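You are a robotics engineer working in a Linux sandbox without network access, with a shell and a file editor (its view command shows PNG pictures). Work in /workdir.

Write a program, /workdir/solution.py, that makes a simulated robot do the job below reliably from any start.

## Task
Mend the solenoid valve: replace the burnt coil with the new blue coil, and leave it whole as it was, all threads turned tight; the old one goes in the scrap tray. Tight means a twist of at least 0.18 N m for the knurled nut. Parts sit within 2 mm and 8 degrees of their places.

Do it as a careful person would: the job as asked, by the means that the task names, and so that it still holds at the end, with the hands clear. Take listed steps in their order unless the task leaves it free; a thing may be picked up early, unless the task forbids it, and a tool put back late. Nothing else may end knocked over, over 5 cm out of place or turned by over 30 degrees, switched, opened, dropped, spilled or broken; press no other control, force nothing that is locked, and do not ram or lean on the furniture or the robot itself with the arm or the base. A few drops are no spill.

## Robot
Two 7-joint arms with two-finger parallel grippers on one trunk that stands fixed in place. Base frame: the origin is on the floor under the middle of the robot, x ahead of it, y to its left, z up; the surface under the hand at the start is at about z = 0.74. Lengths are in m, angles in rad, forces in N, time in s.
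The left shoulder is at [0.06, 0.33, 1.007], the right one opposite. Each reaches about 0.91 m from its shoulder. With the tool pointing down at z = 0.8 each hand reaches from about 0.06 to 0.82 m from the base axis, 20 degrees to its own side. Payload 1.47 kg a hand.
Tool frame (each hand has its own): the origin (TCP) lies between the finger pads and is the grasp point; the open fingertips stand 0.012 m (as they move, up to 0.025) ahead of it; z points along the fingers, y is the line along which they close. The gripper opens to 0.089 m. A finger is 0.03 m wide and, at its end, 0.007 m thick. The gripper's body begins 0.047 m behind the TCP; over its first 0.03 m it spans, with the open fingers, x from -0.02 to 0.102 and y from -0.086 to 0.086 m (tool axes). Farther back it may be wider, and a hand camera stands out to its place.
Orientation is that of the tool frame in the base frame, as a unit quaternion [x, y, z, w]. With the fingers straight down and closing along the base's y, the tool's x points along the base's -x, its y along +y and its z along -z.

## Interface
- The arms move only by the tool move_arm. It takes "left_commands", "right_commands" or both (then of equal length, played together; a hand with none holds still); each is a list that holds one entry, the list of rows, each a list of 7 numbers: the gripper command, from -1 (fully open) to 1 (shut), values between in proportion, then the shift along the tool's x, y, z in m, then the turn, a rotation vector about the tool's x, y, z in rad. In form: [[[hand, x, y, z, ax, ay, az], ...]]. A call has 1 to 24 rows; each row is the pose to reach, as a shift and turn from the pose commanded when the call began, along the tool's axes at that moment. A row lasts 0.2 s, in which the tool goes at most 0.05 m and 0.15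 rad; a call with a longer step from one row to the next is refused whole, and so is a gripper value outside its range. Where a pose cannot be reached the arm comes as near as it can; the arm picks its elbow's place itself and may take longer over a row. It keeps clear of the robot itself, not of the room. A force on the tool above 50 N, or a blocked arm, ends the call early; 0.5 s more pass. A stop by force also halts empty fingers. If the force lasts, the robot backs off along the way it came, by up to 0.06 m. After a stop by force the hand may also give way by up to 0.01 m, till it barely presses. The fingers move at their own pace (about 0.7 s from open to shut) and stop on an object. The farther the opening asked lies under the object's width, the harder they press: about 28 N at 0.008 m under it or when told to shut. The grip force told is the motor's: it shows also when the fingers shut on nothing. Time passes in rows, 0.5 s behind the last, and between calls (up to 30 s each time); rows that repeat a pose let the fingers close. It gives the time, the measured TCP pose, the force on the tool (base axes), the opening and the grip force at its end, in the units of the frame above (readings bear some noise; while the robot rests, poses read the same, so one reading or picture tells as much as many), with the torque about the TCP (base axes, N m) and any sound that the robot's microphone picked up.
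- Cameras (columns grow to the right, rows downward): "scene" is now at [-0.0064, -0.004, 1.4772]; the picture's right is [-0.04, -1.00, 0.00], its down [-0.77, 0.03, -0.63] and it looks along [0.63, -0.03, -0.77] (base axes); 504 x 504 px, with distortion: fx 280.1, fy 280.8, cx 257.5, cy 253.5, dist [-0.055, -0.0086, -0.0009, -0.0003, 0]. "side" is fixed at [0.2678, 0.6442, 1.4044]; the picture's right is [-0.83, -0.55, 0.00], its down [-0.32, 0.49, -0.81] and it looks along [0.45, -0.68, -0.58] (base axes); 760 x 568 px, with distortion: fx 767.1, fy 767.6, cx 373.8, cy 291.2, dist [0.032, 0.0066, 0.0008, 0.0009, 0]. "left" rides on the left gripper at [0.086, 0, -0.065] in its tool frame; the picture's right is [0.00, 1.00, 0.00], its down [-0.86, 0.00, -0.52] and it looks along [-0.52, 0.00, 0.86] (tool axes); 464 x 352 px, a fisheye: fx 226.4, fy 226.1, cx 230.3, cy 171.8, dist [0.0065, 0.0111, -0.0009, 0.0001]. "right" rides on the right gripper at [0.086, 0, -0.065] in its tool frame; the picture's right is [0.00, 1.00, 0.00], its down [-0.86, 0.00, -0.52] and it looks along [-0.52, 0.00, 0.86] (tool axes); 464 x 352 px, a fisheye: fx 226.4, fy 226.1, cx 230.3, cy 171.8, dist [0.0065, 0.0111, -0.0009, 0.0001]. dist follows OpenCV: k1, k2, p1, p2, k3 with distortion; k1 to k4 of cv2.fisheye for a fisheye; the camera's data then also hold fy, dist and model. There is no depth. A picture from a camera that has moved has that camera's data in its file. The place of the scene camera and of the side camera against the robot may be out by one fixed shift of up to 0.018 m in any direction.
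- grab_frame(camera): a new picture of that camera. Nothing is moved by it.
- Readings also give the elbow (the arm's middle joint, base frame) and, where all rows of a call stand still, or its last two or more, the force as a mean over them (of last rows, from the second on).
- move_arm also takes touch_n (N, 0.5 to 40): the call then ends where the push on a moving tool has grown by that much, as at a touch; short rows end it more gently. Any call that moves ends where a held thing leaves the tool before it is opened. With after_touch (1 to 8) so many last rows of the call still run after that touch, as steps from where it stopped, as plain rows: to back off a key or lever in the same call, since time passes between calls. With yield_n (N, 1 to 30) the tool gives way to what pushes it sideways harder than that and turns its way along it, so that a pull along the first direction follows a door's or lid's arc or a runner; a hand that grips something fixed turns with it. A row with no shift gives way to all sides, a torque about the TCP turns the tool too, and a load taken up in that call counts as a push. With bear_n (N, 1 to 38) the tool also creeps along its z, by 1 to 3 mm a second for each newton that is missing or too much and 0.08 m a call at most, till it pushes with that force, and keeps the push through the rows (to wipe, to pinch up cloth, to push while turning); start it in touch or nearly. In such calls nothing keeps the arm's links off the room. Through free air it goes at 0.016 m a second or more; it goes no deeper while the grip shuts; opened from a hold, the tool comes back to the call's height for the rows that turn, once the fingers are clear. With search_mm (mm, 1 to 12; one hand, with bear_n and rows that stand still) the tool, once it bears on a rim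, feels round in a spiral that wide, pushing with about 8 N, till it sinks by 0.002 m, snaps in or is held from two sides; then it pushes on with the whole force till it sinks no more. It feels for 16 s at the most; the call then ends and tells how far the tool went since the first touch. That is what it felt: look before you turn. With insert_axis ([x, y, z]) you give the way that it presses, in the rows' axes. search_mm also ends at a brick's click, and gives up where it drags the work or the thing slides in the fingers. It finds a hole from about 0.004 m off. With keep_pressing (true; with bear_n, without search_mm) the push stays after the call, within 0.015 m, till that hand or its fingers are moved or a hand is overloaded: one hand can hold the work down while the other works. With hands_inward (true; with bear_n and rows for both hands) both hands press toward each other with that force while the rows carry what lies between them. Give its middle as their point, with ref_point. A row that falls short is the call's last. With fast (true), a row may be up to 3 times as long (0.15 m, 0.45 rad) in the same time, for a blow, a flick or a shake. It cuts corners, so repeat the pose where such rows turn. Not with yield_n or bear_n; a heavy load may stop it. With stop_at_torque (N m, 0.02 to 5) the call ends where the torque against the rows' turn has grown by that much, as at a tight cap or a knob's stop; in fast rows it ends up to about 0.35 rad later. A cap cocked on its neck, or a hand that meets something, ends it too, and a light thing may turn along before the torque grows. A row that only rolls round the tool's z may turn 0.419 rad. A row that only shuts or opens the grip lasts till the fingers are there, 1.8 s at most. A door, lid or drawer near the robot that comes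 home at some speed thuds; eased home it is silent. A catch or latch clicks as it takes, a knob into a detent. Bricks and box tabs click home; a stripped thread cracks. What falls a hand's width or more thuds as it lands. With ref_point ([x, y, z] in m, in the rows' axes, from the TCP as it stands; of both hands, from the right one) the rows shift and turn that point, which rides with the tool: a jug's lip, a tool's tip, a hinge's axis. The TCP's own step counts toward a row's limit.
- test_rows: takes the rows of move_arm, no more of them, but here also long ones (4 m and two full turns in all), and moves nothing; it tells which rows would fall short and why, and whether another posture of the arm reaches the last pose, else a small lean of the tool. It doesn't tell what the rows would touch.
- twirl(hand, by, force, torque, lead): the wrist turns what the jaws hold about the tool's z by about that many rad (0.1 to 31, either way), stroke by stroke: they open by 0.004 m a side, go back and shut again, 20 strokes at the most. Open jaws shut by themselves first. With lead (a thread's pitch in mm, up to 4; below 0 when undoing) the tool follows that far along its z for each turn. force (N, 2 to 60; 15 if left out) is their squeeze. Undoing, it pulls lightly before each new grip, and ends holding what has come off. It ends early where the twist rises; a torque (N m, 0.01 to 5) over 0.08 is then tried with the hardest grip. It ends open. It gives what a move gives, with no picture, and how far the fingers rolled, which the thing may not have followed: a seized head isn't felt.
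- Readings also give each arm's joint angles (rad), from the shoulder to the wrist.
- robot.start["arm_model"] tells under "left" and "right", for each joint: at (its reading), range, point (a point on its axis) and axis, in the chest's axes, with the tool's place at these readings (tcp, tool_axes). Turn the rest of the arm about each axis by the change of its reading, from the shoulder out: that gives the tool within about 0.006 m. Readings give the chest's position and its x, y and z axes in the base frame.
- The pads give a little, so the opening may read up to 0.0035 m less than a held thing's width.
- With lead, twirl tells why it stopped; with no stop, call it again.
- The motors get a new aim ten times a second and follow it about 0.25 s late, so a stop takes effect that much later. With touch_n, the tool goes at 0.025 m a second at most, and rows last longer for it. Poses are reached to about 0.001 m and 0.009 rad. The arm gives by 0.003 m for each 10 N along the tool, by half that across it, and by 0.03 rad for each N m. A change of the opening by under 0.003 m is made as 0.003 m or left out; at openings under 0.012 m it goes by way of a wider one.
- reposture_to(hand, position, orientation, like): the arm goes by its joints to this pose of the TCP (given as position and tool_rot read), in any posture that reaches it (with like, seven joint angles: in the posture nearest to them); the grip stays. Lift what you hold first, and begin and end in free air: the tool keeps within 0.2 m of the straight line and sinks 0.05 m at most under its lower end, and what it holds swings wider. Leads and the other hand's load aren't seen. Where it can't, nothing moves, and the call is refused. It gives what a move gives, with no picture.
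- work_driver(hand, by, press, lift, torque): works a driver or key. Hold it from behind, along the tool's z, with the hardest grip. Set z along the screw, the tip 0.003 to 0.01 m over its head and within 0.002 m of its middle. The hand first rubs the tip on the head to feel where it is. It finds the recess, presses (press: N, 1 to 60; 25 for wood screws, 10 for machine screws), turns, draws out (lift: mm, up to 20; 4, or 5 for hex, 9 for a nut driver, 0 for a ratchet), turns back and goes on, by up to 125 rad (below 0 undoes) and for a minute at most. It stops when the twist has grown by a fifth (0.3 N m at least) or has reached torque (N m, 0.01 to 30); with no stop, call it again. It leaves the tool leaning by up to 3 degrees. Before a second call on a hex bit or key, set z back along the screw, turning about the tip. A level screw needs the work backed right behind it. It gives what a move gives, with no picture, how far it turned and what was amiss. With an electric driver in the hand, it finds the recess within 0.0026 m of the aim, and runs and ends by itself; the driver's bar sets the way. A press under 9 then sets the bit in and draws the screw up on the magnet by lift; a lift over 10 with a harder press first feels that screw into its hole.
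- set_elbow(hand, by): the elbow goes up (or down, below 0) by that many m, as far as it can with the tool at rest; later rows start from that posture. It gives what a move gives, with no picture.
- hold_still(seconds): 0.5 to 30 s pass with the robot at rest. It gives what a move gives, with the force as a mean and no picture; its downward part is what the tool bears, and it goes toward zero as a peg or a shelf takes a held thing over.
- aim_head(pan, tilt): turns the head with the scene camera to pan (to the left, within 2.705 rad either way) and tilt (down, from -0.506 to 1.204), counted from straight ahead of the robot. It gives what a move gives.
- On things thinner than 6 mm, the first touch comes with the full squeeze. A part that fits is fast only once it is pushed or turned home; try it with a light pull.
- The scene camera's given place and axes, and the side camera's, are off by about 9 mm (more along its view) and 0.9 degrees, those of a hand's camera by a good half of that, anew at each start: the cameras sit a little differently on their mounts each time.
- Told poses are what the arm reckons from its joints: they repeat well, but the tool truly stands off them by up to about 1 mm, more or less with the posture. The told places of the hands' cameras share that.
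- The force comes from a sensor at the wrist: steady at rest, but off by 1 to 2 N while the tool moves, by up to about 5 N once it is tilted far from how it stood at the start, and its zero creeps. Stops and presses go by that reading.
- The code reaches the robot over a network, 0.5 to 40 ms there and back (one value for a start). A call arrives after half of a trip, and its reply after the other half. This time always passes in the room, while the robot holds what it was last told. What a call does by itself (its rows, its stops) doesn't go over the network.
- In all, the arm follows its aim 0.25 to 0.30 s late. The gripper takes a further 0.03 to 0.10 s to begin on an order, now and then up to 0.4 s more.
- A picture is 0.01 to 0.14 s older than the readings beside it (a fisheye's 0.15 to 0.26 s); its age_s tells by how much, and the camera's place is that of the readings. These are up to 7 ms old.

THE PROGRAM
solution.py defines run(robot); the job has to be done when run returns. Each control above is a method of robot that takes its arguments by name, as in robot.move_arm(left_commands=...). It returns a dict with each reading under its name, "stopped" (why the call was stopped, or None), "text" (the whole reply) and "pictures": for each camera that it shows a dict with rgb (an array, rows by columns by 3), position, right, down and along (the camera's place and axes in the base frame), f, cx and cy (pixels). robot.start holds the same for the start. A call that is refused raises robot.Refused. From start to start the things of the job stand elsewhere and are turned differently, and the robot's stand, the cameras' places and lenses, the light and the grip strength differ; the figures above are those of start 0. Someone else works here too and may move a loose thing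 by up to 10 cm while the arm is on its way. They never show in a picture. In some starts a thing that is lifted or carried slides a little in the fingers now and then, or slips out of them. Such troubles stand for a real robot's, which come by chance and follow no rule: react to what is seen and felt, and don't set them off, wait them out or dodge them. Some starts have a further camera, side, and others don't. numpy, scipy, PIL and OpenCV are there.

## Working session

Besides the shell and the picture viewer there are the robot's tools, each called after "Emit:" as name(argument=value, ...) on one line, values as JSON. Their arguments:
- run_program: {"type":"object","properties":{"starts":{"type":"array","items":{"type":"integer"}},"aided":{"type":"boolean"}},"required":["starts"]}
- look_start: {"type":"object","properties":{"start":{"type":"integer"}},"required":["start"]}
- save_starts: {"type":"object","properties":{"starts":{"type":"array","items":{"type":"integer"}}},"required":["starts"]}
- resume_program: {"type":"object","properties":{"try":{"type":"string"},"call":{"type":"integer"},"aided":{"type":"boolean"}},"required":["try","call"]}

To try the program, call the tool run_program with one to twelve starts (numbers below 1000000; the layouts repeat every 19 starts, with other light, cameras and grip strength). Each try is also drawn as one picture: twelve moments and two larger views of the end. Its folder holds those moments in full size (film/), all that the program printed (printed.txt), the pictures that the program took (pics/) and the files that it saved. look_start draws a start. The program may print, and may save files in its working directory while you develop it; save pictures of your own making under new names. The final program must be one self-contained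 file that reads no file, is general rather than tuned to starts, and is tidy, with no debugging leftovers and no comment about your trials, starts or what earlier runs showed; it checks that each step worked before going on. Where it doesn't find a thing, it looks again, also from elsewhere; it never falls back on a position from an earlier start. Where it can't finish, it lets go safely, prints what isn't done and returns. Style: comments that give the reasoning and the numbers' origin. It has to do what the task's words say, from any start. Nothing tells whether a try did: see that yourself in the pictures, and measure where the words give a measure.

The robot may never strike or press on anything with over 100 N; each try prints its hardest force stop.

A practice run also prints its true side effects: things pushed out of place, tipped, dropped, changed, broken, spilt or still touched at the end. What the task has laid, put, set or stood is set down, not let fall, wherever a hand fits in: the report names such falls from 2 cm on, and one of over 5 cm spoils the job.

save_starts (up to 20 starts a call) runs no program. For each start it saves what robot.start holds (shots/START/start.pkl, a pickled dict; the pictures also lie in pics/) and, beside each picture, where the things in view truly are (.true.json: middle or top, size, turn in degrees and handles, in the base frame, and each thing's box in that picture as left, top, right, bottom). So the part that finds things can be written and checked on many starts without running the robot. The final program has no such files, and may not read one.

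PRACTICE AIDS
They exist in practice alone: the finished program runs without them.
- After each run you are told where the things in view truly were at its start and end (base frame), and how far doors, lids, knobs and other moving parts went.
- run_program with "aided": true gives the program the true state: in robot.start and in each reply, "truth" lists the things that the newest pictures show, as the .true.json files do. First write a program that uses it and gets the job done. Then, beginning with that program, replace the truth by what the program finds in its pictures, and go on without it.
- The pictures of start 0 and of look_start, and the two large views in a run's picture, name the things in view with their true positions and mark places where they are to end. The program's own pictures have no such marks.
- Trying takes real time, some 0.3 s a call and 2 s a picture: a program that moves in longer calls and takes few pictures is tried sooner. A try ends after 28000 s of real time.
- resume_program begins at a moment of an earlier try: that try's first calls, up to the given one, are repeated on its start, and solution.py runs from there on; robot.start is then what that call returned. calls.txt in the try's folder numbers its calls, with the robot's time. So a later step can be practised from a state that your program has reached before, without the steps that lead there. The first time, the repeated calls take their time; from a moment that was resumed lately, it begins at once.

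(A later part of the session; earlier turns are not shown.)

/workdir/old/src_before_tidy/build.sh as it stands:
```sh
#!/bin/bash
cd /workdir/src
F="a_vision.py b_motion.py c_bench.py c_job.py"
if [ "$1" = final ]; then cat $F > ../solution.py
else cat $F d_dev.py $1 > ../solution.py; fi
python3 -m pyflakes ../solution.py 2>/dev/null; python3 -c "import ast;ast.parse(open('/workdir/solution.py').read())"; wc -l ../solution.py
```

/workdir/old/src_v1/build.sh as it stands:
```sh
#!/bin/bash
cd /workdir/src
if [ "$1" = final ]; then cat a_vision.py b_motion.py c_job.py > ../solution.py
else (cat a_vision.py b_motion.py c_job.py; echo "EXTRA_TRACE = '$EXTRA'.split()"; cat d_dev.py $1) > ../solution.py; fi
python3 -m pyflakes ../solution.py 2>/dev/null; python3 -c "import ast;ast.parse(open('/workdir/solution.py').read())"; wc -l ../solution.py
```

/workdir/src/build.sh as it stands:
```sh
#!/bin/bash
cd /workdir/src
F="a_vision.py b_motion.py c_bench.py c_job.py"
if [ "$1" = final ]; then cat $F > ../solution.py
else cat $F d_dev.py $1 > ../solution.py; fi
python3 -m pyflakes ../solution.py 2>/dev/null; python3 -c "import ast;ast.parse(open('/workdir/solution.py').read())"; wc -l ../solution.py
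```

```bash
cd /workdir; src/build.sh final; python3 dev/lint.py | grep -v "self$"; cp solution.py old/final_046.py; grep -n -i -E "truth|open\(|pickle|start [0-9]|trial|debug|imwrite|savez" solution.py; sed -n 1,404p solution.py
```

```text
1620 ../solution.py
long []
"""Mend the solenoid valve: swap its burnt coil for the new blue one.

The valve has two stems. Each carries a coil and a seal ring; a bridge lies across both and two
knurled nuts hold it down. Nuts, bridge and the burnt coil's ring are laid on the table, the
burnt coil goes into the scrap tray, and all is put back in reverse order around the new coil.

The fits leave about a millimetre, less than the cameras' told places are good for. So each hand
camera is first calibrated on the two nuts, and each part is measured before it is taken and again
in the fingers. Lengths are in m, angles in rad, places in the base frame.
"""
from collections import namedtuple
from functools import lru_cache
from itertools import product

import cv2
import numpy as np
from scipy import ndimage
from scipy.optimize import least_squares, minimize
from scipy.spatial import ConvexHull
from scipy.spatial.transform import Rotation

PI = np.pi
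DEGREE = PI / 180
UP = np.array([0.0, 0.0, 1.0])
ALL_ROUND = np.arange(24) * 15 * DEGREE

# These and the parts' sizes below were measured on the valve; heights count from the table.
STEM_GAP = 0.072
BODY_TOP = 0.040
STUD_TOP = 0.100
PITCH = 0.00125  # an M8 thread


class Mishap(Exception):
    """A step went wrong in a way that a new look and a new try may put right."""


class Stuck(Exception):
    """The job cannot go on."""


def wrap(angle):
    return (angle + PI) % (2 * PI) - PI


def heading(angle):
    """The level unit vector at that angle from x."""
    return np.array([np.cos(angle), np.sin(angle), 0.0])


def spin(angle):
    """The axes turned by that angle about the upright."""
    return np.c_[heading(angle), heading(angle + PI / 2), UP]


def direction(vector):
    return np.arctan2(vector[1], vector[0])


def apart(a, b):
    """The distance of two places as seen from above."""
    return np.hypot(a[0] - b[0], a[1] - b[1])


def at_height(place, z):
    return np.array([place[0], place[1], z])


# ---------------------------------------------------------------------------------- seeing

# For each colour: a mix of red, green and blue that is high for it but not for grey or the table;
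# its ranges of log(red / green) and log(blue / green), which shading leaves alone; its brightest green.
# The ranges are those of the parts' own pixels after white balance, widened for grain.
COLOURS = {
    'brass': ((0, 1, -1), (-0.12, 0.6), (-9, -0.6), 999),
    'red': ((1, -1, 0), (0.5, 9), (-0.5, 0.4), 999),
    'blue': ((-0.5, -0.5, 1), (-9, 0), (0.22, 9), 999),
    'green': ((-1.3, 1, -0.1), (-9, -0.42), (-9, -0.1), 999),
    'brown': ((1, -0.6, -0.6), (0.08, 0.5), (-0.6, -0.03), 80),
    'table': ((-1, 1, 0), (-0.33, -0.04), (-0.25, 0.02), 999),
}
TABLE_RGB = 100 * np.exp([-0.15, 0, -0.11])  # the table's green under a light that leaves paper white

# What the arms reach of the table is searched and mapped as a grid of cells, each half a ring's thickness.
CELL = 0.0025
GRID = np.dstack(np.meshgrid(np.arange(0.2, 1.0, CELL), np.arange(-0.6, 0.7, CELL), 0.0, indexing='ij'))


def tint(rgb, colour):
    """How much of a colour there is. Gamma is undone, so that blur does not shift an edge."""
    return (rgb / 100) ** 2.2 @ np.float32(COLOURS[colour][0])


def matches(rgb, colour):
    """Which pixels have a colour."""
    _, reds, blues, brightest = COLOURS[colour]
    red, green, blue = np.moveaxis(np.log(rgb + 1), -1, 0)
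    red, blue = red - green, blue - green
    lit = (rgb.max(-1) > 14) & (rgb[..., 1] < brightest)  # darker pixels are mostly grain
    return lit & (reds[0] < red) & (red < reds[1]) & (blues[0] < blue) & (blue < blues[1])


def white_balance(table_pixels):
    """Gains that undo a camera's colour cast, from pixels that mostly show the table."""
    return np.float32(TABLE_RGB / np.maximum(np.median(table_pixels.reshape(-1, 3), axis=0), 1))


def told_axes(picture):
    return np.c_[picture['right'], picture['down'], picture['along']]


def cells(places):
    """The grid's indices for places."""
    index = np.rint((np.asarray(places)[..., :2] - GRID[0, 0, :2]) / CELL).astype(int)
    return tuple(np.moveaxis(np.clip(index, 0, np.array(GRID.shape[:2]) - 1), -1, 0))


class Shot:
    """A picture, with the place and axes (right, down, along) of the camera that took it."""

    def __init__(self, picture, gain, position, axes):
        self.lens, self.position, self.axes = picture, np.array(position), axes
        self.rgb = picture['rgb'].astype(np.float32) * gain
        self.open = np.ones(self.rgb.shape[:2], np.uint8)  # 0 where it is blotted out

    def pixels(self, points):
        """Where points are in the picture, by OpenCV's two lens models."""
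        x, y, z = np.moveaxis((points - self.position) @ self.axes, -1, 0)
        k = self.lens['dist']
        off_axis = np.hypot(x, y) + 1e-12
        angle = np.arctan2(off_axis, z)
        if self.lens['model'] == 'fisheye':
            scale = angle * np.polyval([*k[3::-1], 1], angle ** 2) / off_axis
            u, v = x * scale, y * scale
        else:
            scale = np.tan(np.minimum(angle, 1.1)) / off_axis  # farther out the lens model folds back
            x, y = x * scale, y * scale
            r2 = x * x + y * y
            scale = np.polyval([k[4], k[1], k[0], 1], r2) + 2 * (k[2] * y + k[3] * x)
            u, v = x * scale + k[3] * r2, y * scale + k[2] * r2
        return np.stack([self.lens['f'] * u + self.lens['cx'], self.lens['fy'] * v + self.lens['cy']], -1)

    def sample(self, points):
        """The colours seen towards a 2-d array of points; black outside the picture."""
        return cv2.remap(self.rgb, self.pixels(points).astype(np.float32), None, cv2.INTER_LINEAR)

    def blot(self, points):
        """Blots out what lies towards these points, and 3 mm round them."""
        middle = points.mean(0)
        swollen = points + 0.003 * (points - middle) / np.linalg.norm(points - middle, axis=1, keepdims=True)
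        cv2.fillConvexPoly(self.open, cv2.convexHull(np.int32(np.rint(self.pixels(swollen)))), 0)
        self.rgb *= self.open[..., None]

    def onto(self, points, z):
        """Where the lines of sight through the points meet the height z."""
        sight = points - self.position
        return self.position + sight * (z - self.position[2]) / sight[..., 2:]

    def patches(self, colour, z, least):
        """Patches of a colour, taken to lie at height z: (middle, area, direction of the long side)."""
        mask = matches(self.sample(GRID + z * UP), colour).astype(np.uint8)
        mask = cv2.morphologyEx(mask, cv2.MORPH_CLOSE, np.ones((3, 3), np.uint8))
        found = []
        for contour in cv2.findContours(mask.T.copy(), cv2.RETR_EXTERNAL, cv2.CHAIN_APPROX_NONE)[0]:
            area = (cv2.contourArea(contour) + len(contour) / 2) * CELL ** 2
            if area > least:
                middle, sides, angle = cv2.minAreaRect(contour)
                place = at_height(GRID[0, 0, :2] + CELL * np.array(middle), z)
                found.append((place, area, angle * DEGREE + (sides[1] > sides[0]) * PI / 2))
        return sorted(found, key=lambda patch: -patch[1])


def rim(radius, z, wall=0.0, x=0.0):
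    """Edge points of a round top face, or of a hole in it if the radius is negative.

    A row is the point, its level normal away from the material, and how far down the outline
    moves where the wall under the edge faces the camera (0 if the edge itself stays distinct).
    """
    outward = np.array([heading(a) for a in np.arange(48) * PI / 24])
    return np.c_[abs(radius) * outward + [x, 0, z], np.sign(radius) * outward, np.full(48, wall)]


def side(start, end, z, wall, count):
    """Edge points, as in rim, along a straight side that has the material on its left."""
    normal = heading(direction(np.subtract(end, start)) - PI / 2)
    return np.array([[*point, z, *normal, wall] for point in np.linspace(start, end, count)])


def cylinder(radius, zs):
    """Points round an upright axis, at each of these heights."""
    return np.array([at_height(radius * heading(a), z) for a in np.arange(16) * PI / 8 for z in zs])


def box(xs, ys, zs):
    """All points with these coordinates."""
    return np.array(list(product(xs, ys, zs)))


Sighting = namedtuple('Sighting', 'foot yaw quality')


class Part:
    """What a kind of part looks like and where it can be held, in its own axes.

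    Their origin is its foot, the middle of its underside. Its edges are rows as in rim; its solids
    are the corners of the convex pieces that make it up.
    """

    def __init__(self, colour, edges, solids, period, tips, grips, shut=0.0):
        self.colour, self.edges, self.solids = colour, np.vstack(edges), solids
        self.period = period  # the turn after which it looks the same; 0 if it is round
        self.tips = tips  # the fingertips' height when it stands upright and is held by its first grip
        self.grips = grips  # (point, line along which the fingers close or None for any diameter, width)
        self.shut = shut  # the opening asked to hold it; at 0 the jaws press hardest
        self.width, self.face = grips[0][2], self.edges[0, 2]  # it is found by the face at that height
        lattice = np.mgrid[-0.06:0.06:0.002, -0.02:0.021:0.002, 0:0.05:0.002].reshape(3, -1).T
        planes = [ConvexHull(solid).equations for solid in solids]
        inside = [np.all(lattice @ faces[:, :3].T + faces[:, 3] < 1e-6, axis=1) for faces in planes]
        self.points = np.vstack([lattice[np.any(inside, axis=0)], *solids])
        self.middle, self.radius = self.points.mean(0), np.linalg.norm(self.points[:, :2], axis=1).max()

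    def outline(self, shot, foot, yaw):
        """The points and normals of the edges that a shot shows of the upright part."""
        points, normals = foot + self.edges[:, :3] @ spin(yaw).T, self.edges[:, 3:6] @ spin(yaw).T
        facing = np.sum((shot.position - points) * normals, axis=1) > 0
        return points - np.outer(facing * self.edges[:, 6], UP), normals

    def search(self, shot, foot, span, yaws):
        """The best match of the upright part's outline within span of foot, to 1 mm: (score, foot, yaw).

        The score is 1 where a band 1.5 mm inside the outline has the colour and one outside has none.
        """
        z, step = foot[2] + self.face, 0.001
        half = int(1.1 * self.radius / step) + 15
        n = int(span / step) + half
        i, j = np.mgrid[-n:n + 1, -n:n + 1]
        rgb = shot.sample(at_height(foot, z) + step * np.dstack([i, j, 0 * i]))
        level, mask = np.maximum(tint(rgb, self.colour), 0), matches(rgb, self.colour).astype(np.float32)
        best = (-np.inf, foot, yaws[0])
        for yaw in yaws:
            points, normals = self.outline(shot, foot, yaw)
            inner, outer = bands = np.zeros((2, 2 * half + 1, 2 * half + 1), np.float32)
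            for band, shift in zip(bands, (-0.0015, 0.0015)):
                index = np.rint((shot.onto(points + shift * normals, z) - foot)[:, :2] / step).astype(int) + half
                np.add.at(band, tuple(np.clip(index, 0, 2 * half).T), 1 / len(index))
            inside, outside, share = (cv2.matchTemplate(image, band, cv2.TM_CCORR)
                                      for image, band in ((level, inner), (level, outer), (mask, inner)))
            score = share * (inside - outside) / (inside + 0.01)
            a, b = np.unravel_index(score.argmax(), score.shape)
            if score[a, b] > best[0]:
                best = (score[a, b], foot + step * np.array([a + half - n, b + half - n, 0]), yaw)
        return best

    def refine(self, shot, foot, yaw, may_turn):
        """Fits the outline to the picture's edges: (share of it that fits, foot, yaw).

        The picture is read across the outline in steps of 0.1 mm. Each round trusts only nearer
        edges than the last, so that what the fingers hide drops out.
        """
        steps, rows = np.linspace(-0.003, 0.003, 61), np.arange(len(self.edges))
        swell = 0.0  # sharpening and glare move all edges outward or inward alike
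        stiffness = np.array([0.01, 0.01, 0.0003 if may_turn else 100, 1]) ** 2
        for reach in (0.0015, 0.001, 0.0007, 0.0007):
            points, normals = self.outline(shot, foot, yaw)
            rgb = shot.sample(points[:, None] + normals[:, None] * (steps + swell)[:, None])
            level = tint(rgb, self.colour)
            fall = -ndimage.gaussian_filter1d(level, 3, axis=1, order=1)
            edge = np.argmax(fall * np.exp(-(steps / reach) ** 2 / 8), axis=1)
            inner, outer = (rows, np.maximum(edge - 12, 0)), (rows, np.minimum(edge + 12, 60))
            contrast = (level[inner] - level[outer]) / max(np.median(level[:, 15]), 0.005)
            distinct = matches(rgb[inner], self.colour) * np.clip(2 * contrast, 0, 1)
            # How far each edge point moves along its normal with x, y, yaw and swell.
            effect = np.c_[normals[:, :2], np.cross(points - foot, normals)[:, 2], 1 + 0 * rows]
            change = np.zeros(4)
            for _ in range(6):
                weight = distinct / (1 + (2 * (steps[edge] - effect @ change) / reach) ** 2) ** 2
                change = np.linalg.solve(effect.T * weight @ effect + np.diag(stiffness),
                                         effect.T * weight @ steps[edge] - stiffness * [0, 0, 0, swell])
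            foot, yaw, swell = foot + at_height(change, 0), yaw + change[2], swell + change[3]
        return weight.mean(), foot, yaw

    def measure(self, shot, foot, yaw, span, swing=0.0):
        """The upright part within span and swing of a guess, at the guess's height; None if there is none."""
        count = int(min(swing, self.period / 2) / (4 * DEGREE))
        score, foot, yaw = self.search(shot, foot, span, yaw + 4 * DEGREE * np.arange(-count, count + 1))
        share, foot, yaw = self.refine(shot, foot, yaw, count > 0)
        # Even between the fingers a part has a score of 0.6 and a share of 0.4; half of that passes.
        return Sighting(foot, yaw, score * share) if score > 0.3 and share > 0.2 else None

    def measure_height(self, shot, foot, yaw):
        """As measure, for a part that is on the upright line through foot, at a height within 15 mm.

        Seen at a slant, a change of height looks like a shift towards the camera or away from it.
        """
        for span in (0.015, 0.003, 0.003):
            seen = self.measure(shot, foot, yaw, span)
            if not seen:
                return None
            sight = foot + self.face * UP - shot.position
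            foot = foot - UP * sight[2] * ((seen.foot - foot) @ sight) / (sight[:2] @ sight[:2])
        return seen

    def find_pose(self, shots, middle):
        """Any pose near middle, by how well the part covers its colour in all shots: (overlap, foot, axes)."""
        windows, centres = [], []  # cut-outs of 96 pixels, of which the part fills two thirds
        for shot in shots:
            zoom = 32 * np.linalg.norm(middle - shot.position) / (shot.lens['f'] * (self.radius + 0.004))
            origin = 48 - zoom * shot.pixels(middle)
            cut = np.c_[zoom * np.eye(2), origin]
            rgb, shown = (cv2.warpAffine(image, cut, (96, 96)) for image in (shot.rgb, shot.open))
            mask = ndimage.binary_fill_holes(ndimage.binary_closing(matches(rgb, self.colour), iterations=2))
            windows.append((shot, zoom, origin, mask, shown))
            if mask.any():
                centres.append((shot, (np.array(ndimage.center_of_mass(mask))[::-1] - origin) / zoom))
        if len(centres) > 1:
            middle = least_squares(lambda place: np.ravel([shot.pixels(place) - centre for shot, centre in centres]),
                                   middle, loss='soft_l1').x

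        def pose(change, seed):  # a shift, a turn about z and, if given, about y and x; a unit is 1 mm or 0.05 rad
            axes = Rotation.from_rotvec(0.05 * np.r_[change[3:], 0, 0][2::-1]).as_matrix() @ seed
            return middle + 0.001 * change[:3] - axes @ self.middle, axes

        def misfit(change, seed):
            (foot, axes), overlaps = pose(change, seed), []
            for shot, zoom, origin, mask, shown in windows:
                drawn = np.zeros((96, 96), np.uint8)
                for solid in self.solids:
                    corners = np.int32(16 * (zoom * shot.pixels(foot + solid @ axes.T) + origin))
                    cv2.fillConvexPoly(drawn, cv2.convexHull(corners), 1, shift=4)
                overlaps.append(np.sum(mask & drawn) / max(np.sum(mask | drawn & shown), 1))
            return 1 - np.mean(overlaps)

        def improve(change, seed, rounds):
            options = dict(initial_simplex=change + np.vstack([0 * change, 4 * np.eye(len(change))]), maxfev=rounds)
            found = minimize(misfit, change, (seed,), 'Nelder-Mead', options=options)
            return found.fun, found.x, seed

        # It most likely lies square, on any of its six sides. A slant has to fit clearly better.
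        square = []
        for quarters in (0, 0, 0), (2, 0, 0), (1, 0, 0), (-1, 0, 0), (0, 1, 0), (0, -1, 0):
            face = Rotation.from_rotvec(PI / 2 * np.array(quarters)).as_matrix()
            seeds = sorted((spin(yaw) @ face for yaw in ALL_ROUND), key=lambda seed: misfit(np.zeros(4), seed))
            square += [improve(np.zeros(4), seed, 120) for seed in seeds[:2]]
        square.sort(key=lambda fit: fit[0])
        slanted = [improve(np.r_[change, 0, 0], seed, 300) for _, change, seed in square[:6]]
        least, change, seed = min(square + slanted, key=lambda fit: fit[0] + 0.04 * (len(fit[1]) > 4))
        return 1 - least, *pose(change, seed)


def coil(colour):
    """A coil is 39 mm across, less the chamfer of its top; its connector points along its own x."""
    edges = [rim(0.0184, 0.042), rim(-0.0074, 0.042),
             side((0.021, -0.008), (0.031, -0.008), 0.019, 0.017, 12),
             side((0.031, 0.008), (0.021, 0.008), 0.019, 0.017, 12),
             side((0.0325, -0.006), (0.0325, 0.006), 0.019, 0.017, 8)]
    solids = [cylinder(0.0195, (0, 0.042)), box((0.018, 0.0325), (-0.008, 0.008), (0.002, 0.019))]
    round_the_wall = [((0, 0, z), None, 0.039) for z in (0.021, 0.031, 0.011)]
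    by_the_ends = [((0, 0, 0.021), (0, 0, 1), 0.042)]
    return Part(colour, edges, solids, period=2 * PI, tips=0.024, grips=round_the_wall + by_the_ends)


def bridge():
    """Its plate is 112 by 34 mm; the handle hides the middle of the long sides."""
    half = [rim(-0.005, 0.005, x=STEM_GAP / 2),
            side((0.018, -0.017), (0.048, -0.017), 0.005, 0.005, 12),
            side((0.056, -0.009), (0.056, 0.009), 0.005, 0.005, 12),
            side((0.048, 0.017), (0.018, 0.017), 0.005, 0.005, 12)]
    edges = half + [rows * [-1, -1, 1, -1, -1, 1, 1] for rows in half]
    solids = [box((-0.056, 0.056), (-0.017, 0.017), (0, 0.005)), box((-0.007, 0.007), (-0.017, 0.017), (0.005, 0.023))]
    by_the_handle = [((0, y, 0.016), (1, 0, 0), 0.014) for y in (0, -0.01, 0.01)]
    across_the_plate = [((x, 0, 0.0025), (0, 1, 0), 0.034) for x in (0, -0.035, 0.035)]
    return Part('red', edges, solids, period=PI, tips=0.008, grips=by_the_handle + across_the_plate)


# A nut stands on a narrow collar under its knurl. The rubber ring is pinched lightly, so that it stays round.
NUT = Part('brass', [rim(0.0135, 0.016), rim(-0.0046, 0.016)],
           [cylinder(0.0135, (0.004, 0.016)), cylinder(0.0088, (0, 0.004))],
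           period=0, tips=0.003, grips=[((0, 0, 0.010), None, 0.028), ((0, 0, 0.008), (0, 0, 1), 0.016)])
UPTURNED_NUT = Part('brass', [rim(-0.0046, 0.016), rim(0.0088, 0.016), rim(0.0135, 0.012)], NUT.solids,
                    period=0, tips=NUT.tips, grips=NUT.grips)
RING = Part('green', [rim(0.0135, 0.005, 0.004), rim(-0.007, 0.005)], [cylinder(0.0135, (0, 0.005))],
            period=0, tips=0.0008, grips=[((0, 0, 0.0025), None, 0.028)], shut=0.0255)
BRIDGE, NEW_COIL, OLD_COIL = bridge(), coil('blue'), coil('brown')

# The stack on a stem, from the body up.
RING_SEAT = BODY_TOP + NEW_COIL.face
BRIDGE_SEAT = RING_SEAT + RING.face
NUT_SEAT = BRIDGE_SEAT + BRIDGE.face
NUT_TOP = NUT_SEAT + NUT.face


def find_nuts(shot, z):
    """The tops, at height z, of two brass patches a stem gap apart with red between them.

    A top has 6 square cm, and from aside the knurl adds up to as much. The leaflet's drawings
    of the valve are smaller than life, so they do not pass.
    """
    patches = [place for place, area, _ in shot.patches('brass', z, 0.0002) if area < 0.0015]
    for k, a in enumerate(patches):
        for b in patches[:k]:
            between = np.linspace(a, b, 21)[None, 7:14]
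            if abs(apart(a, b) - STEM_GAP) < 0.012 and matches(shot.sample(between), 'red').mean() > 0.5:
                return np.array(sorted([a, b], key=lambda place: place[1]))
    return None
```

```bash
cd /workdir; cat src/b_motion.py
```

```text
# ---------------------------------------------------------------------------------- moving

WIDEST = 0.089  # the gripper's full opening
NEAREST, REACH = 0.26, 0.638  # of Arm.stretch, by the arm model; the elbow is straight at 0.649
WRIST_RANGE = 141 * DEGREE  # to each side of a roll of PI; that keeps 14 degrees from the stop, see Arm.roll


def hand_axes(yaw, tilt=0.0):
    """The tool's axes with the fingers down. At yaw 0 they close along y, the camera towards the
    robot. Tilt turns them about the line along which they close; above 0 it raises the camera."""
    cos, sin = np.cos(tilt), np.sin(tilt)
    return spin(yaw) @ [[-cos, 0, -sin], [0, 1, 0], [sin, 0, -cos]]


def fingertips(opening):
    """How far the tips stand ahead of the TCP: 12 mm when open, 25 mm at most, on 55 mm links."""
    return np.sqrt(0.055 ** 2 - (opening / 2 - 0.009) ** 2) - 0.030


@lru_cache
def finger_points(opening):
    """Points, in the tool's axes, of the fingers (30 mm wide, 7 mm thick at the end) and their links."""
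    tip, inner = fingertips(opening), opening / 2
    profile = [(0, 0), (0.007, 0), (0, 0.012), (0.013, 0.012), (0, 0.025),  # out from the pad, back from the tip
               *((out, 0.04) for out in np.linspace(0.015, 0.035, 4)), (0.043, 0.055), (0.05, 0.07)]
    return np.array([(x, sign * (inner + out), tip - back)
                     for x in np.linspace(-0.015, 0.015, 5) for out, back in profile for sign in (-1, 1)])


def shell(*spans):
    """Points on the faces of a box, close enough that no stud or rim gets between them."""
    points = box(*(np.linspace(low, high, int((high - low) / 0.012) + 2) for low, high in spans))
    return points[np.any(np.isclose(points, points.min(0)) | np.isclose(points, points.max(0)), axis=1)]


# The rest of the hand, measured on pictures of it.
BODY_POINTS = np.vstack([shell((-0.034, 0.034), (-0.055, 0.055), (-0.14, -0.047)),  # its body
                         shell((0.034, 0.108), (-0.02, 0.02), (-0.12, -0.05)),  # the camera with its bracket
                         shell((-0.062, -0.034), (-0.02, 0.02), (-0.13, -0.078)),  # the box on its back
                         cylinder(0.055, np.linspace(-0.15, -0.28, 6))])  # the wrist


class Arm:
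    """One arm with its camera. Rows count from the commanded pose, so that pose is kept here."""

    def __init__(self, robot, side):
        self.robot, self.side, self.reading = robot, side, robot.start
        self.inward = -1 if side == 'left' else 1
        self.shoulder = np.array(robot.start['chest position']) + robot.start['arm_model'][side]['point'][0]
        self.opening, self.parked = WIDEST, False
        self.held = self.held_width = self.offset = self.turn = None  # see attach
        self.gain = self.stems = None  # its camera's white balance; the stems' places as it reckons them
        picture = robot.start['pictures'][side]
        # The camera's place from the TCP and the turn to add to its told axes, both in those axes.
        self.told_mount = np.r_[told_axes(picture).T @ (picture['position'] - self.read('position')), 0, 0, 0]
        self.mount = self.told_mount
        self.rebase()

    def read(self, name):
        return np.array(self.reading[f'{self.side}_{name}'])[()]

    def set_pose(self, place, axes):
        self.place, self.axes = place, axes
        if self.held:
            self.held.foot, self.held.axes = place + axes @ self.offset, axes @ self.turn

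    def rebase(self):
        """Takes the measured pose for the commanded one."""
        self.set_pose(self.read('position'), Rotation.from_quat(self.read('tool_rot')).as_matrix())
        # The wrist's joint tells which full turn the yaw is in.
        by_wrist = self.bearing(self.place) + PI - self.inward * self.read('joint angles')[6]
        self.yaw = by_wrist + wrap(direction(self.axes[:, 1]) - PI / 2 - by_wrist)
        self.tilt = np.arctan2(self.axes[2, 0], -self.axes[2, 2])

    def attach(self, thing):
        """From now on the thing rides with the hand: notes its foot and its axes in the tool's axes."""
        self.held, self.held_width = thing, self.read('grip_width')
        self.offset, self.turn = (thing.foot - self.place) @ self.axes, self.axes.T @ thing.axes

    def load(self):
        """The held part's points, in the tool's axes."""
        return self.offset + self.held.part.points @ self.turn.T

    def points(self):
        """The hand and what it holds, in the tool's axes."""
        if self.held:
            return np.vstack([finger_points(self.held_width), BODY_POINTS, self.load()[::-9]])
        return np.vstack([finger_points(self.opening), BODY_POINTS])

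    def bearing(self, place):
        """The direction of a place from the shoulder."""
        return direction(place - self.shoulder)

    def roll(self, place, yaw):
        """Yaw counted from the arm's own plane. The wrist's stop lies within 25 degrees of 0."""
        return (yaw - self.bearing(place)) % (2 * PI)

    def unwound(self, place, yaw):
        """The same yaw, counted so that turning to it does not cross the wrist's stop."""
        return self.bearing(place) + self.roll(place, yaw)

    def awkwardness(self, place, yaw):
        """0 with the camera on the inner side of the arm, where the posture is easiest. It climbs fast
        in the last 15 degrees of the wrist's range, which a closer look at a part may still need."""
        roll = self.roll(place, yaw) - PI
        return abs(roll - self.inward * PI / 2) + 10 * max(abs(roll) - WRIST_RANGE + 15 * DEGREE, 0)

    def stretch(self, place, yaw=0.0, tilt=0.0):
        """From shoulder to wrist, which the arm model puts 0.247 behind the TCP and 0.076 off the fingers' line."""
        span = (place - self.shoulder) @ hand_axes(yaw, tilt)
        return np.hypot(span[..., 2] - 0.247, np.hypot(span[..., 0], span[..., 1]) - 0.076)

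    def reaches(self, place, yaw, tilt=0.0):
        """Whether the arm gets to a pose.

        The wrist is singular where the fingers line up with the forearm, which hangs the steeper
        the nearer the wrist is. So they may tilt freely to the side, but outward only far out.
        """
        stretch, outward = self.stretch(place, yaw, tilt), hand_axes(yaw, tilt)[:, 2] @ heading(self.bearing(place))
        return abs(self.roll(place, yaw) - PI) <= WRIST_RANGE and NEAREST + max(outward, 0) / 1.7 <= stretch <= REACH

    def within_reach(self, place, yaw=0.0, tilt=0.0):
        """The place itself, or the nearest one at its height that the arm reaches."""
        for _ in range(300):
            stretch = self.stretch(place, yaw, tilt)
            if NEAREST <= stretch <= REACH:
                break
            place = place + 0.002 * np.sign(NEAREST - stretch) * heading(self.bearing(place))
        return place

    def play(self, poses, **options):
        """Runs through poses (opening, place, yaw, tilt); True if a touch or twist asked for ended it.

        Poses are reached to 1 mm and 0.009 rad, so a miss of eight times that is a fault. The pads
        give by 3.5 mm at most, so fingers that close by more have lost their part.
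        """
        rows = []
        for opening, place, yaw, tilt in poses:
            turn = Rotation.from_matrix(self.axes.T @ hand_axes(yaw, tilt)).as_rotvec()
            command = np.clip(1 - 2 * opening / WIDEST, -1, 1)
            rows.append(np.r_[command, (place - self.place) @ self.axes, turn].tolist())
        self.reading = self.robot.move_arm(**{f'{self.side}_commands': [rows]}, **options)
        self.opening, place, self.yaw, self.tilt = poses[-1]
        self.set_pose(place, hand_axes(self.yaw, self.tilt))
        self.parked, stopped = False, self.reading['stopped']
        turn = Rotation.from_matrix(self.axes).inv() * Rotation.from_quat(self.read('tool_rot'))
        short = np.linalg.norm(self.read('position') - place) > 0.008 or turn.magnitude() > 0.07
        if stopped or short or 'bear_n' in options:
            self.rebase()
        if self.held and (self.read('grip_width') < self.held_width - 0.004 or 'left the tool' in (stopped or '')):
            thing, self.held = self.held, None
            raise thing.went_astray('slipped out of the fingers')
        if (stopped or short) and not options:
            raise Mishap(f'the {self.side} arm did not get where it was sent')
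        return bool(stopped)

    def follow(self, stations, rest=0, **options):
        """Goes straight from one pose (x, y, z, yaw, tilt) to the next and stays at the last for
        rest rows. Rows of 40 mm and 0.135 rad keep inside the limits of 50 mm and 0.15 rad."""
        steps = [np.r_[self.place, self.yaw, self.tilt]]
        for station in stations:
            way = station - steps[-1]
            count = int(max(np.linalg.norm(way[:3]) / 0.04, np.linalg.norm(way[3:]) / 0.135)) + 1
            steps += list(np.linspace(steps[-1], station, count + 1)[1:])
        poses = [(self.opening, step[:3], step[3], step[4]) for step in steps[1:] + rest * steps[-1:]]
        return any(self.play(poses[k:k + 24], **options) for k in range(0, len(poses), 24))

    def move(self, place, yaw=None, tilt=None, **options):
        """Goes straight to a place; yaw and tilt stay unless given."""
        pose = np.r_[place, self.yaw if yaw is None else yaw, self.tilt if tilt is None else tilt]
        return self.follow([pose], **options)

    def settle(self, place, yaw, tilt=0.0):
        """Goes to a pose and takes out what play in the joints and long ways have left: to 0.3 mm."""
        for _ in range(4):
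            self.move(place, yaw, tilt, rest=2)
            self.rebase()
            if np.linalg.norm(self.place - place) < 0.0003 and np.hypot(self.yaw - yaw, self.tilt - tilt) < 0.005:
                return
        if np.linalg.norm(self.place - place) > 0.002:
            raise Mishap(f'the {self.side} arm fell short')

    def rise(self, by, force):
        """Moves straight up (or down) until it feels that force; True if it did."""
        return self.move(self.place + by * UP, touch_n=force)

    def grip(self, opening):
        self.play([(opening, self.place, self.yaw, self.tilt)])

    def park(self):
        """Goes high and to its own side, out of the scene camera's view. The elbow is brought up
        into the arm's plane: only from there does the first joint allow the whole table."""
        place = at_height(self.shoulder + [0.39, -0.02 * self.inward, 0], 1.06)
        turn = Rotation.from_matrix(hand_axes(self.bearing(place) + PI + self.inward * PI / 2))
        elbow_up = [-0.05, -0.30, 0, 2.08, 0, 1.36, -PI / 2]  # about the angles that this pose has, by the arm model
        self.reading = self.robot.reposture_to(hand=self.side, position=place.tolist(),
                                               orientation=turn.as_quat().tolist(), like=elbow_up)
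        self.rebase()
        self.parked = True

    def snap(self):
        """A picture and the TCP's place. Two still rows outlast the picture's age."""
        self.move(self.place, rest=1)
        self.rebase()
        picture = self.robot.grab_frame(camera=self.side)['pictures'][self.side]
        if self.gain is None:
            self.gain = white_balance(picture['rgb'][20:150, 60:-60])  # the part that is free of the fingers
        return picture, self.place

    def camera(self, picture, place, mount):
        """The camera's place and axes for a picture, if it is mounted so."""
        axes = told_axes(picture)
        return place + axes @ mount[:3], axes @ Rotation.from_rotvec(mount[3:]).as_matrix()

    def shot(self, picture, place):
        return Shot(picture, self.gain, *self.camera(picture, place, self.mount))

    def look(self):
        return self.shot(*self.snap())

    def calibrate(self, snaps, z):
        """Fits the camera's mount and the stems' places so that all pictures show the nuts' tops,
        at height z, on the stems. Returns the number of sightings that agree to 1 mm."""
        sightings = []
        for picture, place in snaps:
            shot = self.shot(picture, place)
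            for k, stem in enumerate(self.stems):
                seen = NUT.measure(shot, at_height(stem, z - NUT.face), 0.0, 0.025)
                if seen:
                    sightings.append((picture, place, k, (seen.foot + NUT.face * UP - shot.position) @ shot.axes))

        def misses(unknowns):
            found = []
            for picture, place, k, sight in sightings:
                position, axes = self.camera(picture, place, unknowns[:6])
                sight = axes @ sight
                found.append((position + sight * (z - position[2]) / sight[2])[:2] - unknowns[6:].reshape(2, 2)[k])
            return np.reshape(found, (-1, 2))

        def residuals(unknowns):
            # Each term is divided by its likely error; the mount's is the one the maker states.
            return np.r_[misses(unknowns).ravel() / 0.0003,
                         (unknowns[:6] - self.told_mount) / np.repeat([0.006, 0.01], 3),
                         (apart(unknowns[6:8], unknowns[8:]) - STEM_GAP) / 0.0002]

        best = least_squares(residuals, np.r_[self.mount, self.stems[:, :2].ravel()], loss='soft_l1', x_scale=0.001).x
        self.mount, self.stems = best[:6], np.c_[best[6:].reshape(2, 2), [0, 0]]
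        return np.sum(np.linalg.norm(misses(best), axis=1) < 0.001)
```

```bash
cd /workdir; cat src/c_bench.py
```

```text
# ---------------------------------------------------------------------------------- the bench

# The scrap tray as measured: two heights, and half its length and width.
TRAY_FLOOR, TRAY_RIM, TRAY_EXTENT = 0.004, 0.030, np.array([0.075, 0.055])

# A hand camera sees some 0.2 to each side from a search height, so these cover what the arms reach.
LOOKOUTS = [np.array([x, y, 0]) for x, y in ((0.62, 0.1), (0.62, -0.2), (0.42, -0.15), (0.42, 0.15), (0.58, 0.38))]


class Thing:
    """One part of the valve and what is known of its pose."""

    def __init__(self, name, part, shares, level):
        self.name, self.part = name, part
        self.shares, self.level = np.array(shares), level  # its seat: a mix of the stems' places, and a height
        self.foot, self.axes = np.zeros(3), np.eye(3)
        self.seated = False
        self.lost = False  # it may lie anywhere, and any way up
        self.failed = []  # the hand's axes in each failed try to take it where it is

    @property
    def yaw(self):
        return direction(self.axes[:, 0])

    @property
    def upright(self):
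        return self.axes[2, 2] > np.cos(20 * DEGREE)

    def points(self):
        return self.foot + self.part.points @ self.axes.T

    def stand(self, foot, yaw):
        self.foot, self.axes = foot, spin(yaw)

    def turn_over(self):
        """Takes it to lie the other way up, with its first grip where it was."""
        self.foot = self.foot + 2 * self.axes @ self.part.grips[0][0]
        self.axes = self.axes * [1, -1, -1]

    def failures(self, yaw, tilt):
        """How often it was tried in vain with the hand within 25 degrees of this."""
        return sum(np.sum(axes * hand_axes(yaw, tilt)) > 1 + 2 * np.cos(25 * DEGREE) for axes in self.failed)

    def went_astray(self, how):
        """Marks it as lost, and gives the mishap to raise."""
        self.seated, self.lost = False, True
        return Mishap(f'the {self.name} {how}')


def footprint(middle, yaw, extent):
    """The grid's cells that a box covers; extent is half its length and width."""
    along, across, _ = np.moveaxis(np.abs((GRID - at_height(middle, 0)) @ spin(yaw)), -1, 0)
    return (along < extent[0]) & (across < extent[1])


class Bench:
    """Knows what stands where, finds it with the cameras, and moves the hands over it."""

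    def __init__(self, robot):
        self.robot = robot
        self.arms = [Arm(robot, 'left'), Arm(robot, 'right')]
        self.table = 0.74  # as the task gives it, until a touch tells it better
        self.scene_gain, self.scene_shift = None, np.zeros(3)
        self.leaflet, self.valve = np.zeros((2, *GRID.shape[:2]))  # heights of what does not move
        self.bare = np.ones(GRID.shape[:2], bool)  # where the head camera sees nothing but table
        self.middle = self.facing = None  # the valve's place, and the way that its connectors point
        self.tray = None  # its place and yaw
        self.things = []

    def relief(self, things):
        """A map of how high these things stand over the table."""
        heights = np.zeros(GRID.shape[:2])
        for points in map(Thing.points, things):
            np.maximum.at(heights, cells(points), points[:, 2] - self.table)
        return heights

    def heights(self, without=None):
        """A map of how high all stands that is known and in no hand."""
        held = [arm.held for arm in self.arms]
        heights = self.relief([thing for thing in self.things if thing is not without and thing not in held])
        if self.tray:
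            rim_cells = footprint(*self.tray, TRAY_EXTENT + 0.002) & ~footprint(*self.tray, TRAY_EXTENT - 0.007)
            heights = np.maximum(heights, TRAY_RIM * rim_cells)
        return np.max([ndimage.maximum_filter(heights, 3), self.leaflet, self.valve], axis=0)

    def clearance(self, heights, points, place, yaw, tilt=0.0):
        """How far points that ride with the tool are above the map at a pose."""
        points = place + points @ hand_axes(yaw, tilt).T
        return np.min(points[:, 2] - self.table - heights[cells(points)])

    def airspace(self):
        """A map of the heights that a moving hand keeps: 12 mm beside and 15 mm above all that is
        known, and above a coil anywhere, since someone may have moved one."""
        return np.maximum(ndimage.maximum_filter(self.heights(), 11) + 0.015, NEW_COIL.face + 0.008)

    def travel(self, arm, place, yaw, tilt=0.0):
        """Only one arm is over the bench at a time."""
        for other in self.arms:
            if other is not arm:
                self.park(other)
        self.cross(arm, place, yaw, tilt)

    def cross(self, arm, place, yaw, tilt=0.0):
        """Takes the hand across, no higher than the next 6 cm of the way need: the lower a part is
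        carried, the less harm a slip does. On the way the fingers point down.

        The way is cut into legs of about one row, and the height is checked three times a leg.
        """
        start, end = np.r_[arm.place, arm.yaw, arm.tilt], np.r_[place, arm.unwound(place, yaw), tilt]
        corners, way = [start, np.r_[start[:4], 0], np.r_[end[:4], 0], end], [start]
        for a, b in zip(corners, corners[1:]):
            legs = int(np.ceil(max(apart(a, b) / 0.03, np.linalg.norm(b[3:] - a[3:]) / 0.125) - 0.1))
            poses = np.linspace(a, b, 3 * legs + 1)[1:]
            way += [np.r_[arm.within_reach(pose[:3], *pose[3:]), pose[3:]] for pose in poses]
        airspace, points = self.airspace(), arm.points()
        needed = [pose[2] - self.clearance(airspace, points, pose[:3], *pose[3:]) for pose in way]
        stations = []
        for k in range(0, len(way), 3):
            spot = at_height(way[k], max(0 if arm.held else way[k][2], *needed[max(k - 3, 0):k + 7]))
            stations.append(np.r_[arm.within_reach(spot, *way[k][3:]), way[k][3:]])
        arm.follow(stations if np.allclose(stations[-1], end) else stations + [end])

    def park(self, arm):
        """A move by the joints may sag and swerve, so it starts above the leaflet's top and back from it."""
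        if not arm.parked:
            back = arm.place - 0.05 * heading(arm.bearing(arm.place))
            self.cross(arm, arm.within_reach(at_height(back, self.table + 0.28)), arm.yaw)
            arm.park()

    def nearest(self, place):
        """The arm that has to stretch least for a place."""
        return min(self.arms, key=lambda arm: arm.stretch(place))

    # ------------------------------------------------------------------------------ looking

    def lookout(self, arm, airspace, place, height, yaw):
        """The nearest place to one at that height where the hand may be."""
        spot = arm.within_reach(at_height(place, self.table + height))
        return arm.within_reach(spot - min(self.clearance(airspace, arm.points(), spot, yaw), 0) * UP)

    def look_down(self, arm, place, height=0.16):
        """A picture of a place from nearly straight above, where nothing hides or leans over it."""
        airspace, poses = self.airspace(), []
        for yaw in ALL_ROUND:
            wanted = at_height(place + 0.06 * heading(yaw), self.table + height)  # the camera is 86 mm out
            spot = self.lookout(arm, airspace, wanted, height, yaw)
            if arm.reaches(spot, yaw):
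                effort = abs(arm.unwound(spot, yaw) - arm.yaw) + arm.awkwardness(spot, yaw)
                poses.append((100 * np.linalg.norm(spot - wanted) + effort, tuple(spot), yaw))  # 1 cm counts as 1 rad
        _, spot, yaw = min(poses)
        self.travel(arm, np.array(spot), yaw)
        return arm.look()

    def look_round(self, thing, place, height):
        """Pictures from four sides of a place where a part may be."""
        arm, airspace, shots = self.nearest(place), self.airspace(), []
        yaws = arm.bearing(place) + DEGREE * np.linspace(55, 305, 4)  # spread over the wrist's range
        for yaw in yaws if arm.roll(arm.place, arm.yaw) < PI else yaws[::-1]:
            self.travel(arm, self.lookout(arm, airspace, place - 0.02 * heading(yaw), height, yaw), yaw)
            shots.append(self.only(thing, arm.look()))
        return shots

    def overview(self):
        """A picture from the head, with the arms out of the way."""
        for arm in self.arms:
            self.park(arm)
        picture = self.robot.grab_frame(camera='scene')['pictures']['scene']
        pose = picture['position'] + self.scene_shift, told_axes(picture)
        if self.scene_gain is None:  # from the middle of the grid, which is mostly bare table
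            self.scene_gain = white_balance(Shot(picture, 1, *pose).sample(GRID[40:200, 120:400] + self.table * UP))
        return Shot(picture, self.scene_gain, *pose)

    def sweep(self, first=None):
        """Pictures of the whole table, one after the other: from the head, then from the hands."""
        yield first or self.overview()
        for place in LOOKOUTS:
            yield self.look_down(self.nearest(at_height(place, self.table)), place, 0.26)

    # ------------------------------------------------------------------------------ getting to know the bench

    def survey(self):
        """Finds the valve, calibrates both hand cameras on it, and maps it."""
        for arm in self.arms:
            arm.grip(WIDEST)
            arm.park()
        scene = self.overview()
        self.map_table(scene)
        for shot in self.sweep(scene):
            stems = find_nuts(shot, self.table + NUT_TOP)
            if stems is not None:
                break
        else:
            raise Stuck('the valve was not found')
        # Until it is mapped, it counts as a block as high as its nuts.
        self.valve = NUT_TOP * footprint(stems.mean(0), direction(stems[1] - stems[0]), (0.08, 0.04))
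        self.arms.sort(key=lambda arm: arm.stretch(stems.mean(0)))
        arm = self.arms[0]
        snaps = self.learn_camera(arm, stems)
        self.feel_height(arm)
        arm.calibrate(snaps, self.table + NUT_TOP)
        self.learn_camera(self.arms[1], arm.stems)
        self.middle = at_height(arm.stems.mean(0), self.table)
        seen = find_nuts(scene, self.table + NUT_TOP)
        if seen is not None:  # now that the valve's place is known, it shows the head camera's error
            self.scene_shift = at_height(self.middle - seen.mean(0), 0)
        scene.position += self.scene_shift
        self.map_table(scene)
        self.map_valve(arm, [arm.shot(*snap) for snap in snaps])

    def map_table(self, scene):
        """Notes where the table is bare, and where the leaflet stands: a white sheet that faces the
        robot and leans back from a foot line 0.42 long, with bare table in front of it and at its ends."""
        rgb = scene.sample(GRID + self.table * UP)
        white = rgb.min(-1) > 125
        self.bare = matches(rgb, 'table') & ~white
        whiteness = np.float32(white) - self.bare  # 0 where something hides both
        middle, fits = GRID[GRID.shape[0] // 2, GRID.shape[1] // 2], []
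        for yaw in np.arange(-30, 31) * DEGREE:
            sheet = footprint(middle + 0.015 * heading(yaw), yaw, (0.015, 0.21))
            border = footprint(middle, yaw, (0.03, 0.24)) & ~sheet
            pattern = sheet / sheet.sum() - border / border.sum()
            score = cv2.filter2D(whiteness, -1, pattern, borderType=cv2.BORDER_CONSTANT)
            fits.append((score.max(), yaw, GRID[np.unravel_index(score.argmax(), score.shape)]))
        score, yaw, foot = max(fits, key=lambda fit: fit[0])
        # A perfect match scores 2. The sheet rises 1.75 in 1 to 0.27; the margins are for the camera's error.
        depth, aside, _ = np.moveaxis((GRID - foot) @ spin(yaw), -1, 0)
        self.leaflet = np.clip(1.75 * (depth + 0.008), 0, 0.28) * (np.abs(aside) < 0.22 + 0.2 * depth) * (score > 1)

    def learn_camera(self, arm, stems):
        """Looks at the nuts from all round and from two heights, and calibrates the arm's camera.

        A turn of the hand tells the camera's error from the nuts' places; a change of height tells
        a turned camera from a shifted one. Six sightings settle the ten unknowns.
        """
        arm.stems, snaps = stems * [1, 1, 0], []
        high, low = self.table + 0.22, self.table + 0.155
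        for z, roll in (high, 40), (low, 40), (low, 115), (low, 200), (low, 295), (high, 250), (high, 130), (low, 75):
            place = arm.within_reach(at_height(arm.stems.mean(0), z))
            self.travel(arm, place, arm.bearing(place) - arm.inward * roll * DEGREE)
            snaps.append(arm.snap())
            if len(snaps) == 1 and (seen := find_nuts(arm.shot(*snaps[0]), self.table + NUT_TOP)) is not None:
                arm.stems = seen
            agreed = arm.calibrate(snaps, self.table + NUT_TOP)
        if agreed < 6:
            raise Mishap(f'the {arm.side} camera could not be calibrated')
        return snaps

    def nut_yaw(self, arm):
        """The hand's yaw at a nut: the fingers close across the line of the stems."""
        line, place = direction(arm.stems[1] - arm.stems[0]), arm.stems.mean(0)
        return arm.unwound(place, min((line, line + PI), key=lambda yaw: arm.awkwardness(place, yaw)))

    def feel_height(self, arm):
        """Touches the top of a nut, which gives the table's height as this arm reckons it."""
        opening = NUT.width / 2
        place = at_height(min(arm.stems, key=arm.stretch), self.table + NUT_TOP + fingertips(opening) + 0.02)
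        arm.grip(opening)
        self.travel(arm, place, self.nut_yaw(arm))
        arm.settle(place, arm.yaw)
        if not arm.rise(-0.04, 3):
            raise Mishap('the nut is not where it was seen')
        self.table = arm.place[2] - fingertips(opening) - NUT_TOP
        arm.move(place)
        arm.grip(WIDEST)

    def map_valve(self, arm, shots):
        """Tells the burnt coil, and the way that the connectors point, by where it is brownest."""
        def warmth(stem, yaw, distance, z):  # log(red / blue) of a strip, in the shots that face it
            strip = box([distance], np.linspace(-0.005, 0.005, 5), [z])
            points = at_height(stem, self.table + BODY_TOP) + strip @ spin(yaw).T
            facing = [shot for shot in shots if (shot.position - points[2]) @ heading(yaw) > 0.03]
            rgb = np.vstack([shot.sample(points[None])[0] for shot in facing] or [np.ones((1, 3))])
            return np.median(np.log((rgb[:, 0] + 1) / (rgb[:, 2] + 1)))

        line = direction(arm.stems[1] - arm.stems[0])
        sides = line - PI / 2, line + PI / 2
        walls = [sum(warmth(stem, yaw, 0.0195, 0.024) for yaw in sides) for stem in arm.stems]
        if np.ptp(walls) < 0.15:  # grey has a warmth of 0, and brown by its ranges at least 0.11 on each side
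            raise Mishap('neither coil looks burnt')
        burnt, sound = np.eye(2)[np.argsort(walls)[::-1]]
        self.facing = max(sides, key=lambda yaw: warmth(burnt @ arm.stems, yaw, 0.028, 0.019))
        mounting = 0.012 * footprint(self.middle, self.facing, (0.015, 0.105))
        body = BODY_TOP * footprint(self.middle + 0.005 * heading(self.facing), self.facing, (0.036, 0.08))
        studs = [STUD_TOP * footprint(stem, 0, (0.007, 0.007)) for stem in arm.stems]
        self.valve = np.max([mounting, body, *studs], axis=0)
        self.nuts = [Thing('nut', NUT, shares, NUT_SEAT) for shares in np.eye(2)]
        self.bridge = Thing('bridge', BRIDGE, (0.5, 0.5), BRIDGE_SEAT)
        self.ring = Thing('seal ring', RING, burnt, RING_SEAT)
        self.old_coil = Thing('burnt coil', OLD_COIL, burnt, BODY_TOP)
        self.new_coil = Thing('new coil', NEW_COIL, burnt, BODY_TOP)
        self.things = [*self.nuts, self.bridge, self.ring, self.old_coil,
                       Thing('other coil', OLD_COIL, sound, BODY_TOP), Thing('other ring', RING, sound, RING_SEAT)]
        for thing in self.things:
            thing.stand(*self.seat(arm, thing))
            thing.seated = True

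    def seat(self, arm, thing):
        """The foot and yaw that a part has on the valve, as this arm reckons them."""
        across = direction(arm.stems[1] - arm.stems[0]) + PI / 2
        yaw = across - PI / 2 if thing.part is BRIDGE else across + PI * (np.cos(across - self.facing) < 0)
        return at_height(thing.shares @ arm.stems, self.table + thing.level), yaw

    def find_tray(self, arm=None):
        """Finds the scrap tray, the only red patch of its size; with an arm, from above by its camera."""
        def seen_in(shot):  # True if it is seen whole; the bridge's plate has less than 0.004 square m
            patches = shot.patches('red', self.table + 0.8 * TRAY_RIM, 0.006)
            if patches:
                self.tray = patches[0][0], patches[0][2]
            return patches and patches[0][1] > 0.85 * 4 * np.prod(TRAY_EXTENT)

        if arm and any(seen_in(self.look_down(arm, self.tray[0], 0.22)) for _ in range(3)):
            return
        if not any(seen_in(shot) for shot in self.sweep()):
            raise Stuck('the scrap tray was not found')

    def in_tray(self, thing):
        return footprint(*self.tray, TRAY_EXTENT - 0.012)[cells(thing.points().mean(0))]

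    # ------------------------------------------------------------------------------ finding a part

    def only(self, thing, shot):
        """The shot without the other things of the part's colour."""
        for other in self.things:
            if other is not thing and other.part.colour == thing.part.colour and not other.lost:
                shot.blot(other.points())
        if thing.part is BRIDGE:
            tray = box(*np.linspace(-TRAY_EXTENT, TRAY_EXTENT, 7).T, (0, TRAY_RIM))
            shot.blot(at_height(self.tray[0], self.table) + tray @ spin(self.tray[1]).T)
        return shot

    def candidates(self, thing, shot):
        """Places on the table where one picture shows a patch that may be the part, nearest first.
        The leaflet's drawings of it do not count."""
        size = np.prod(np.ptp(thing.part.points[:, :2], axis=0))
        patches = shot.patches(thing.part.colour, self.table + thing.part.face, 0.15 * size)
        places = [at_height(place, self.table) for place, area, _ in patches
                  if area < 3 * size and self.leaflet[cells(place)] < 0.03]
        return sorted(places, key=lambda place: apart(place, thing.foot))

    def locate(self, thing, arm):
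        """Measures a part that stands on the table, from right above it. Someone may have moved it."""
        for _ in range(3):
            shot = self.only(thing, self.look_down(arm, thing.foot))
            guesses = [(thing.foot, 0.008)] + [(place, 0.025) for place in self.candidates(thing, shot)[:3]]
            sightings = (thing.part.measure(shot, guess, thing.yaw, span, PI) for guess, span in guesses)
            seen = max(filter(None, sightings), key=lambda seen: seen.quality, default=None)
            if not seen:
                raise thing.went_astray('is not where it was left')
            moved = apart(seen.foot, thing.foot)
            thing.stand(seen.foot, seen.yaw)
            if moved < 0.03:  # else the camera was not above it
                return

    def blobs(self, thing, shots, place):
        """The middles of spaces within 0.22 of a place, and up to the valve's top, that have the
        part's colour from at least three sides; nearest first."""
        window = tuple(slice(max(index - 90, 0), index + 90) for index in cells(place))
        space = GRID[window] + UP * (self.table + np.arange(0.003, 0.125, 0.005))[:, None, None, None]
        votes = np.sum([[matches(shot.sample(layer), thing.part.colour) for layer in space] for shot in shots], axis=0)
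        labels, _ = ndimage.label((votes >= 3) & (self.leaflet[window] < 0.03))
        least = 0.1 * len(thing.part.points)  # near half its volume, since a cell holds four of its points
        masks = [labels == k for k in np.flatnonzero(np.bincount(labels.ravel()) > least)[1:]]
        weights = np.where(votes > 3, 1.1, 0.1)  # what only three sides show is mostly a trail behind it
        middles = [np.average(space[mask], axis=0, weights=weights[mask]) for mask in masks]
        return sorted(middles, key=lambda middle: apart(middle, place))

    def search(self, thing):
        """Finds a lost part and how it lies: first round where it was lost, then all over the table."""
        for place in (thing.foot, *LOOKOUTS):
            place = at_height(place, self.table)
            for middle in self.blobs(thing, self.look_round(thing, place, 0.22), place)[:3]:
                shots = self.look_round(thing, middle, middle[2] - self.table + 0.1)
                overlap, foot, axes = thing.part.find_pose(shots, middle)
                if overlap > 0.55:  # a part in full view has 0.85; the rest allows for a third being hidden
                    thing.foot, thing.axes = foot, axes
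                    return self.tell_sides(thing, shots)
        raise Stuck(f'the {thing.name} was not found')

    def tell_sides(self, thing, shots):
        """A flat nut or ring has the same outline either way up. For the ring it does not matter;
        of the nut, the edges tell whether its collar is on top."""
        def quality(part, foot):
            return sum(seen.quality for shot in shots if (seen := part.measure(shot, foot, 0.0, 0.006)))

        flat = abs(thing.axes[2, 2]) > 0.8
        if thing.axes[2, 2] < 0 and (thing.part is RING or thing.part is NUT and flat):
            thing.turn_over()
        if thing.part is NUT and flat:
            knurl = thing.foot + 0.010 * thing.axes[:, 2]
            if quality(UPTURNED_NUT, knurl - 0.006 * UP) > quality(NUT, knurl - 0.010 * UP):
                thing.turn_over()
```

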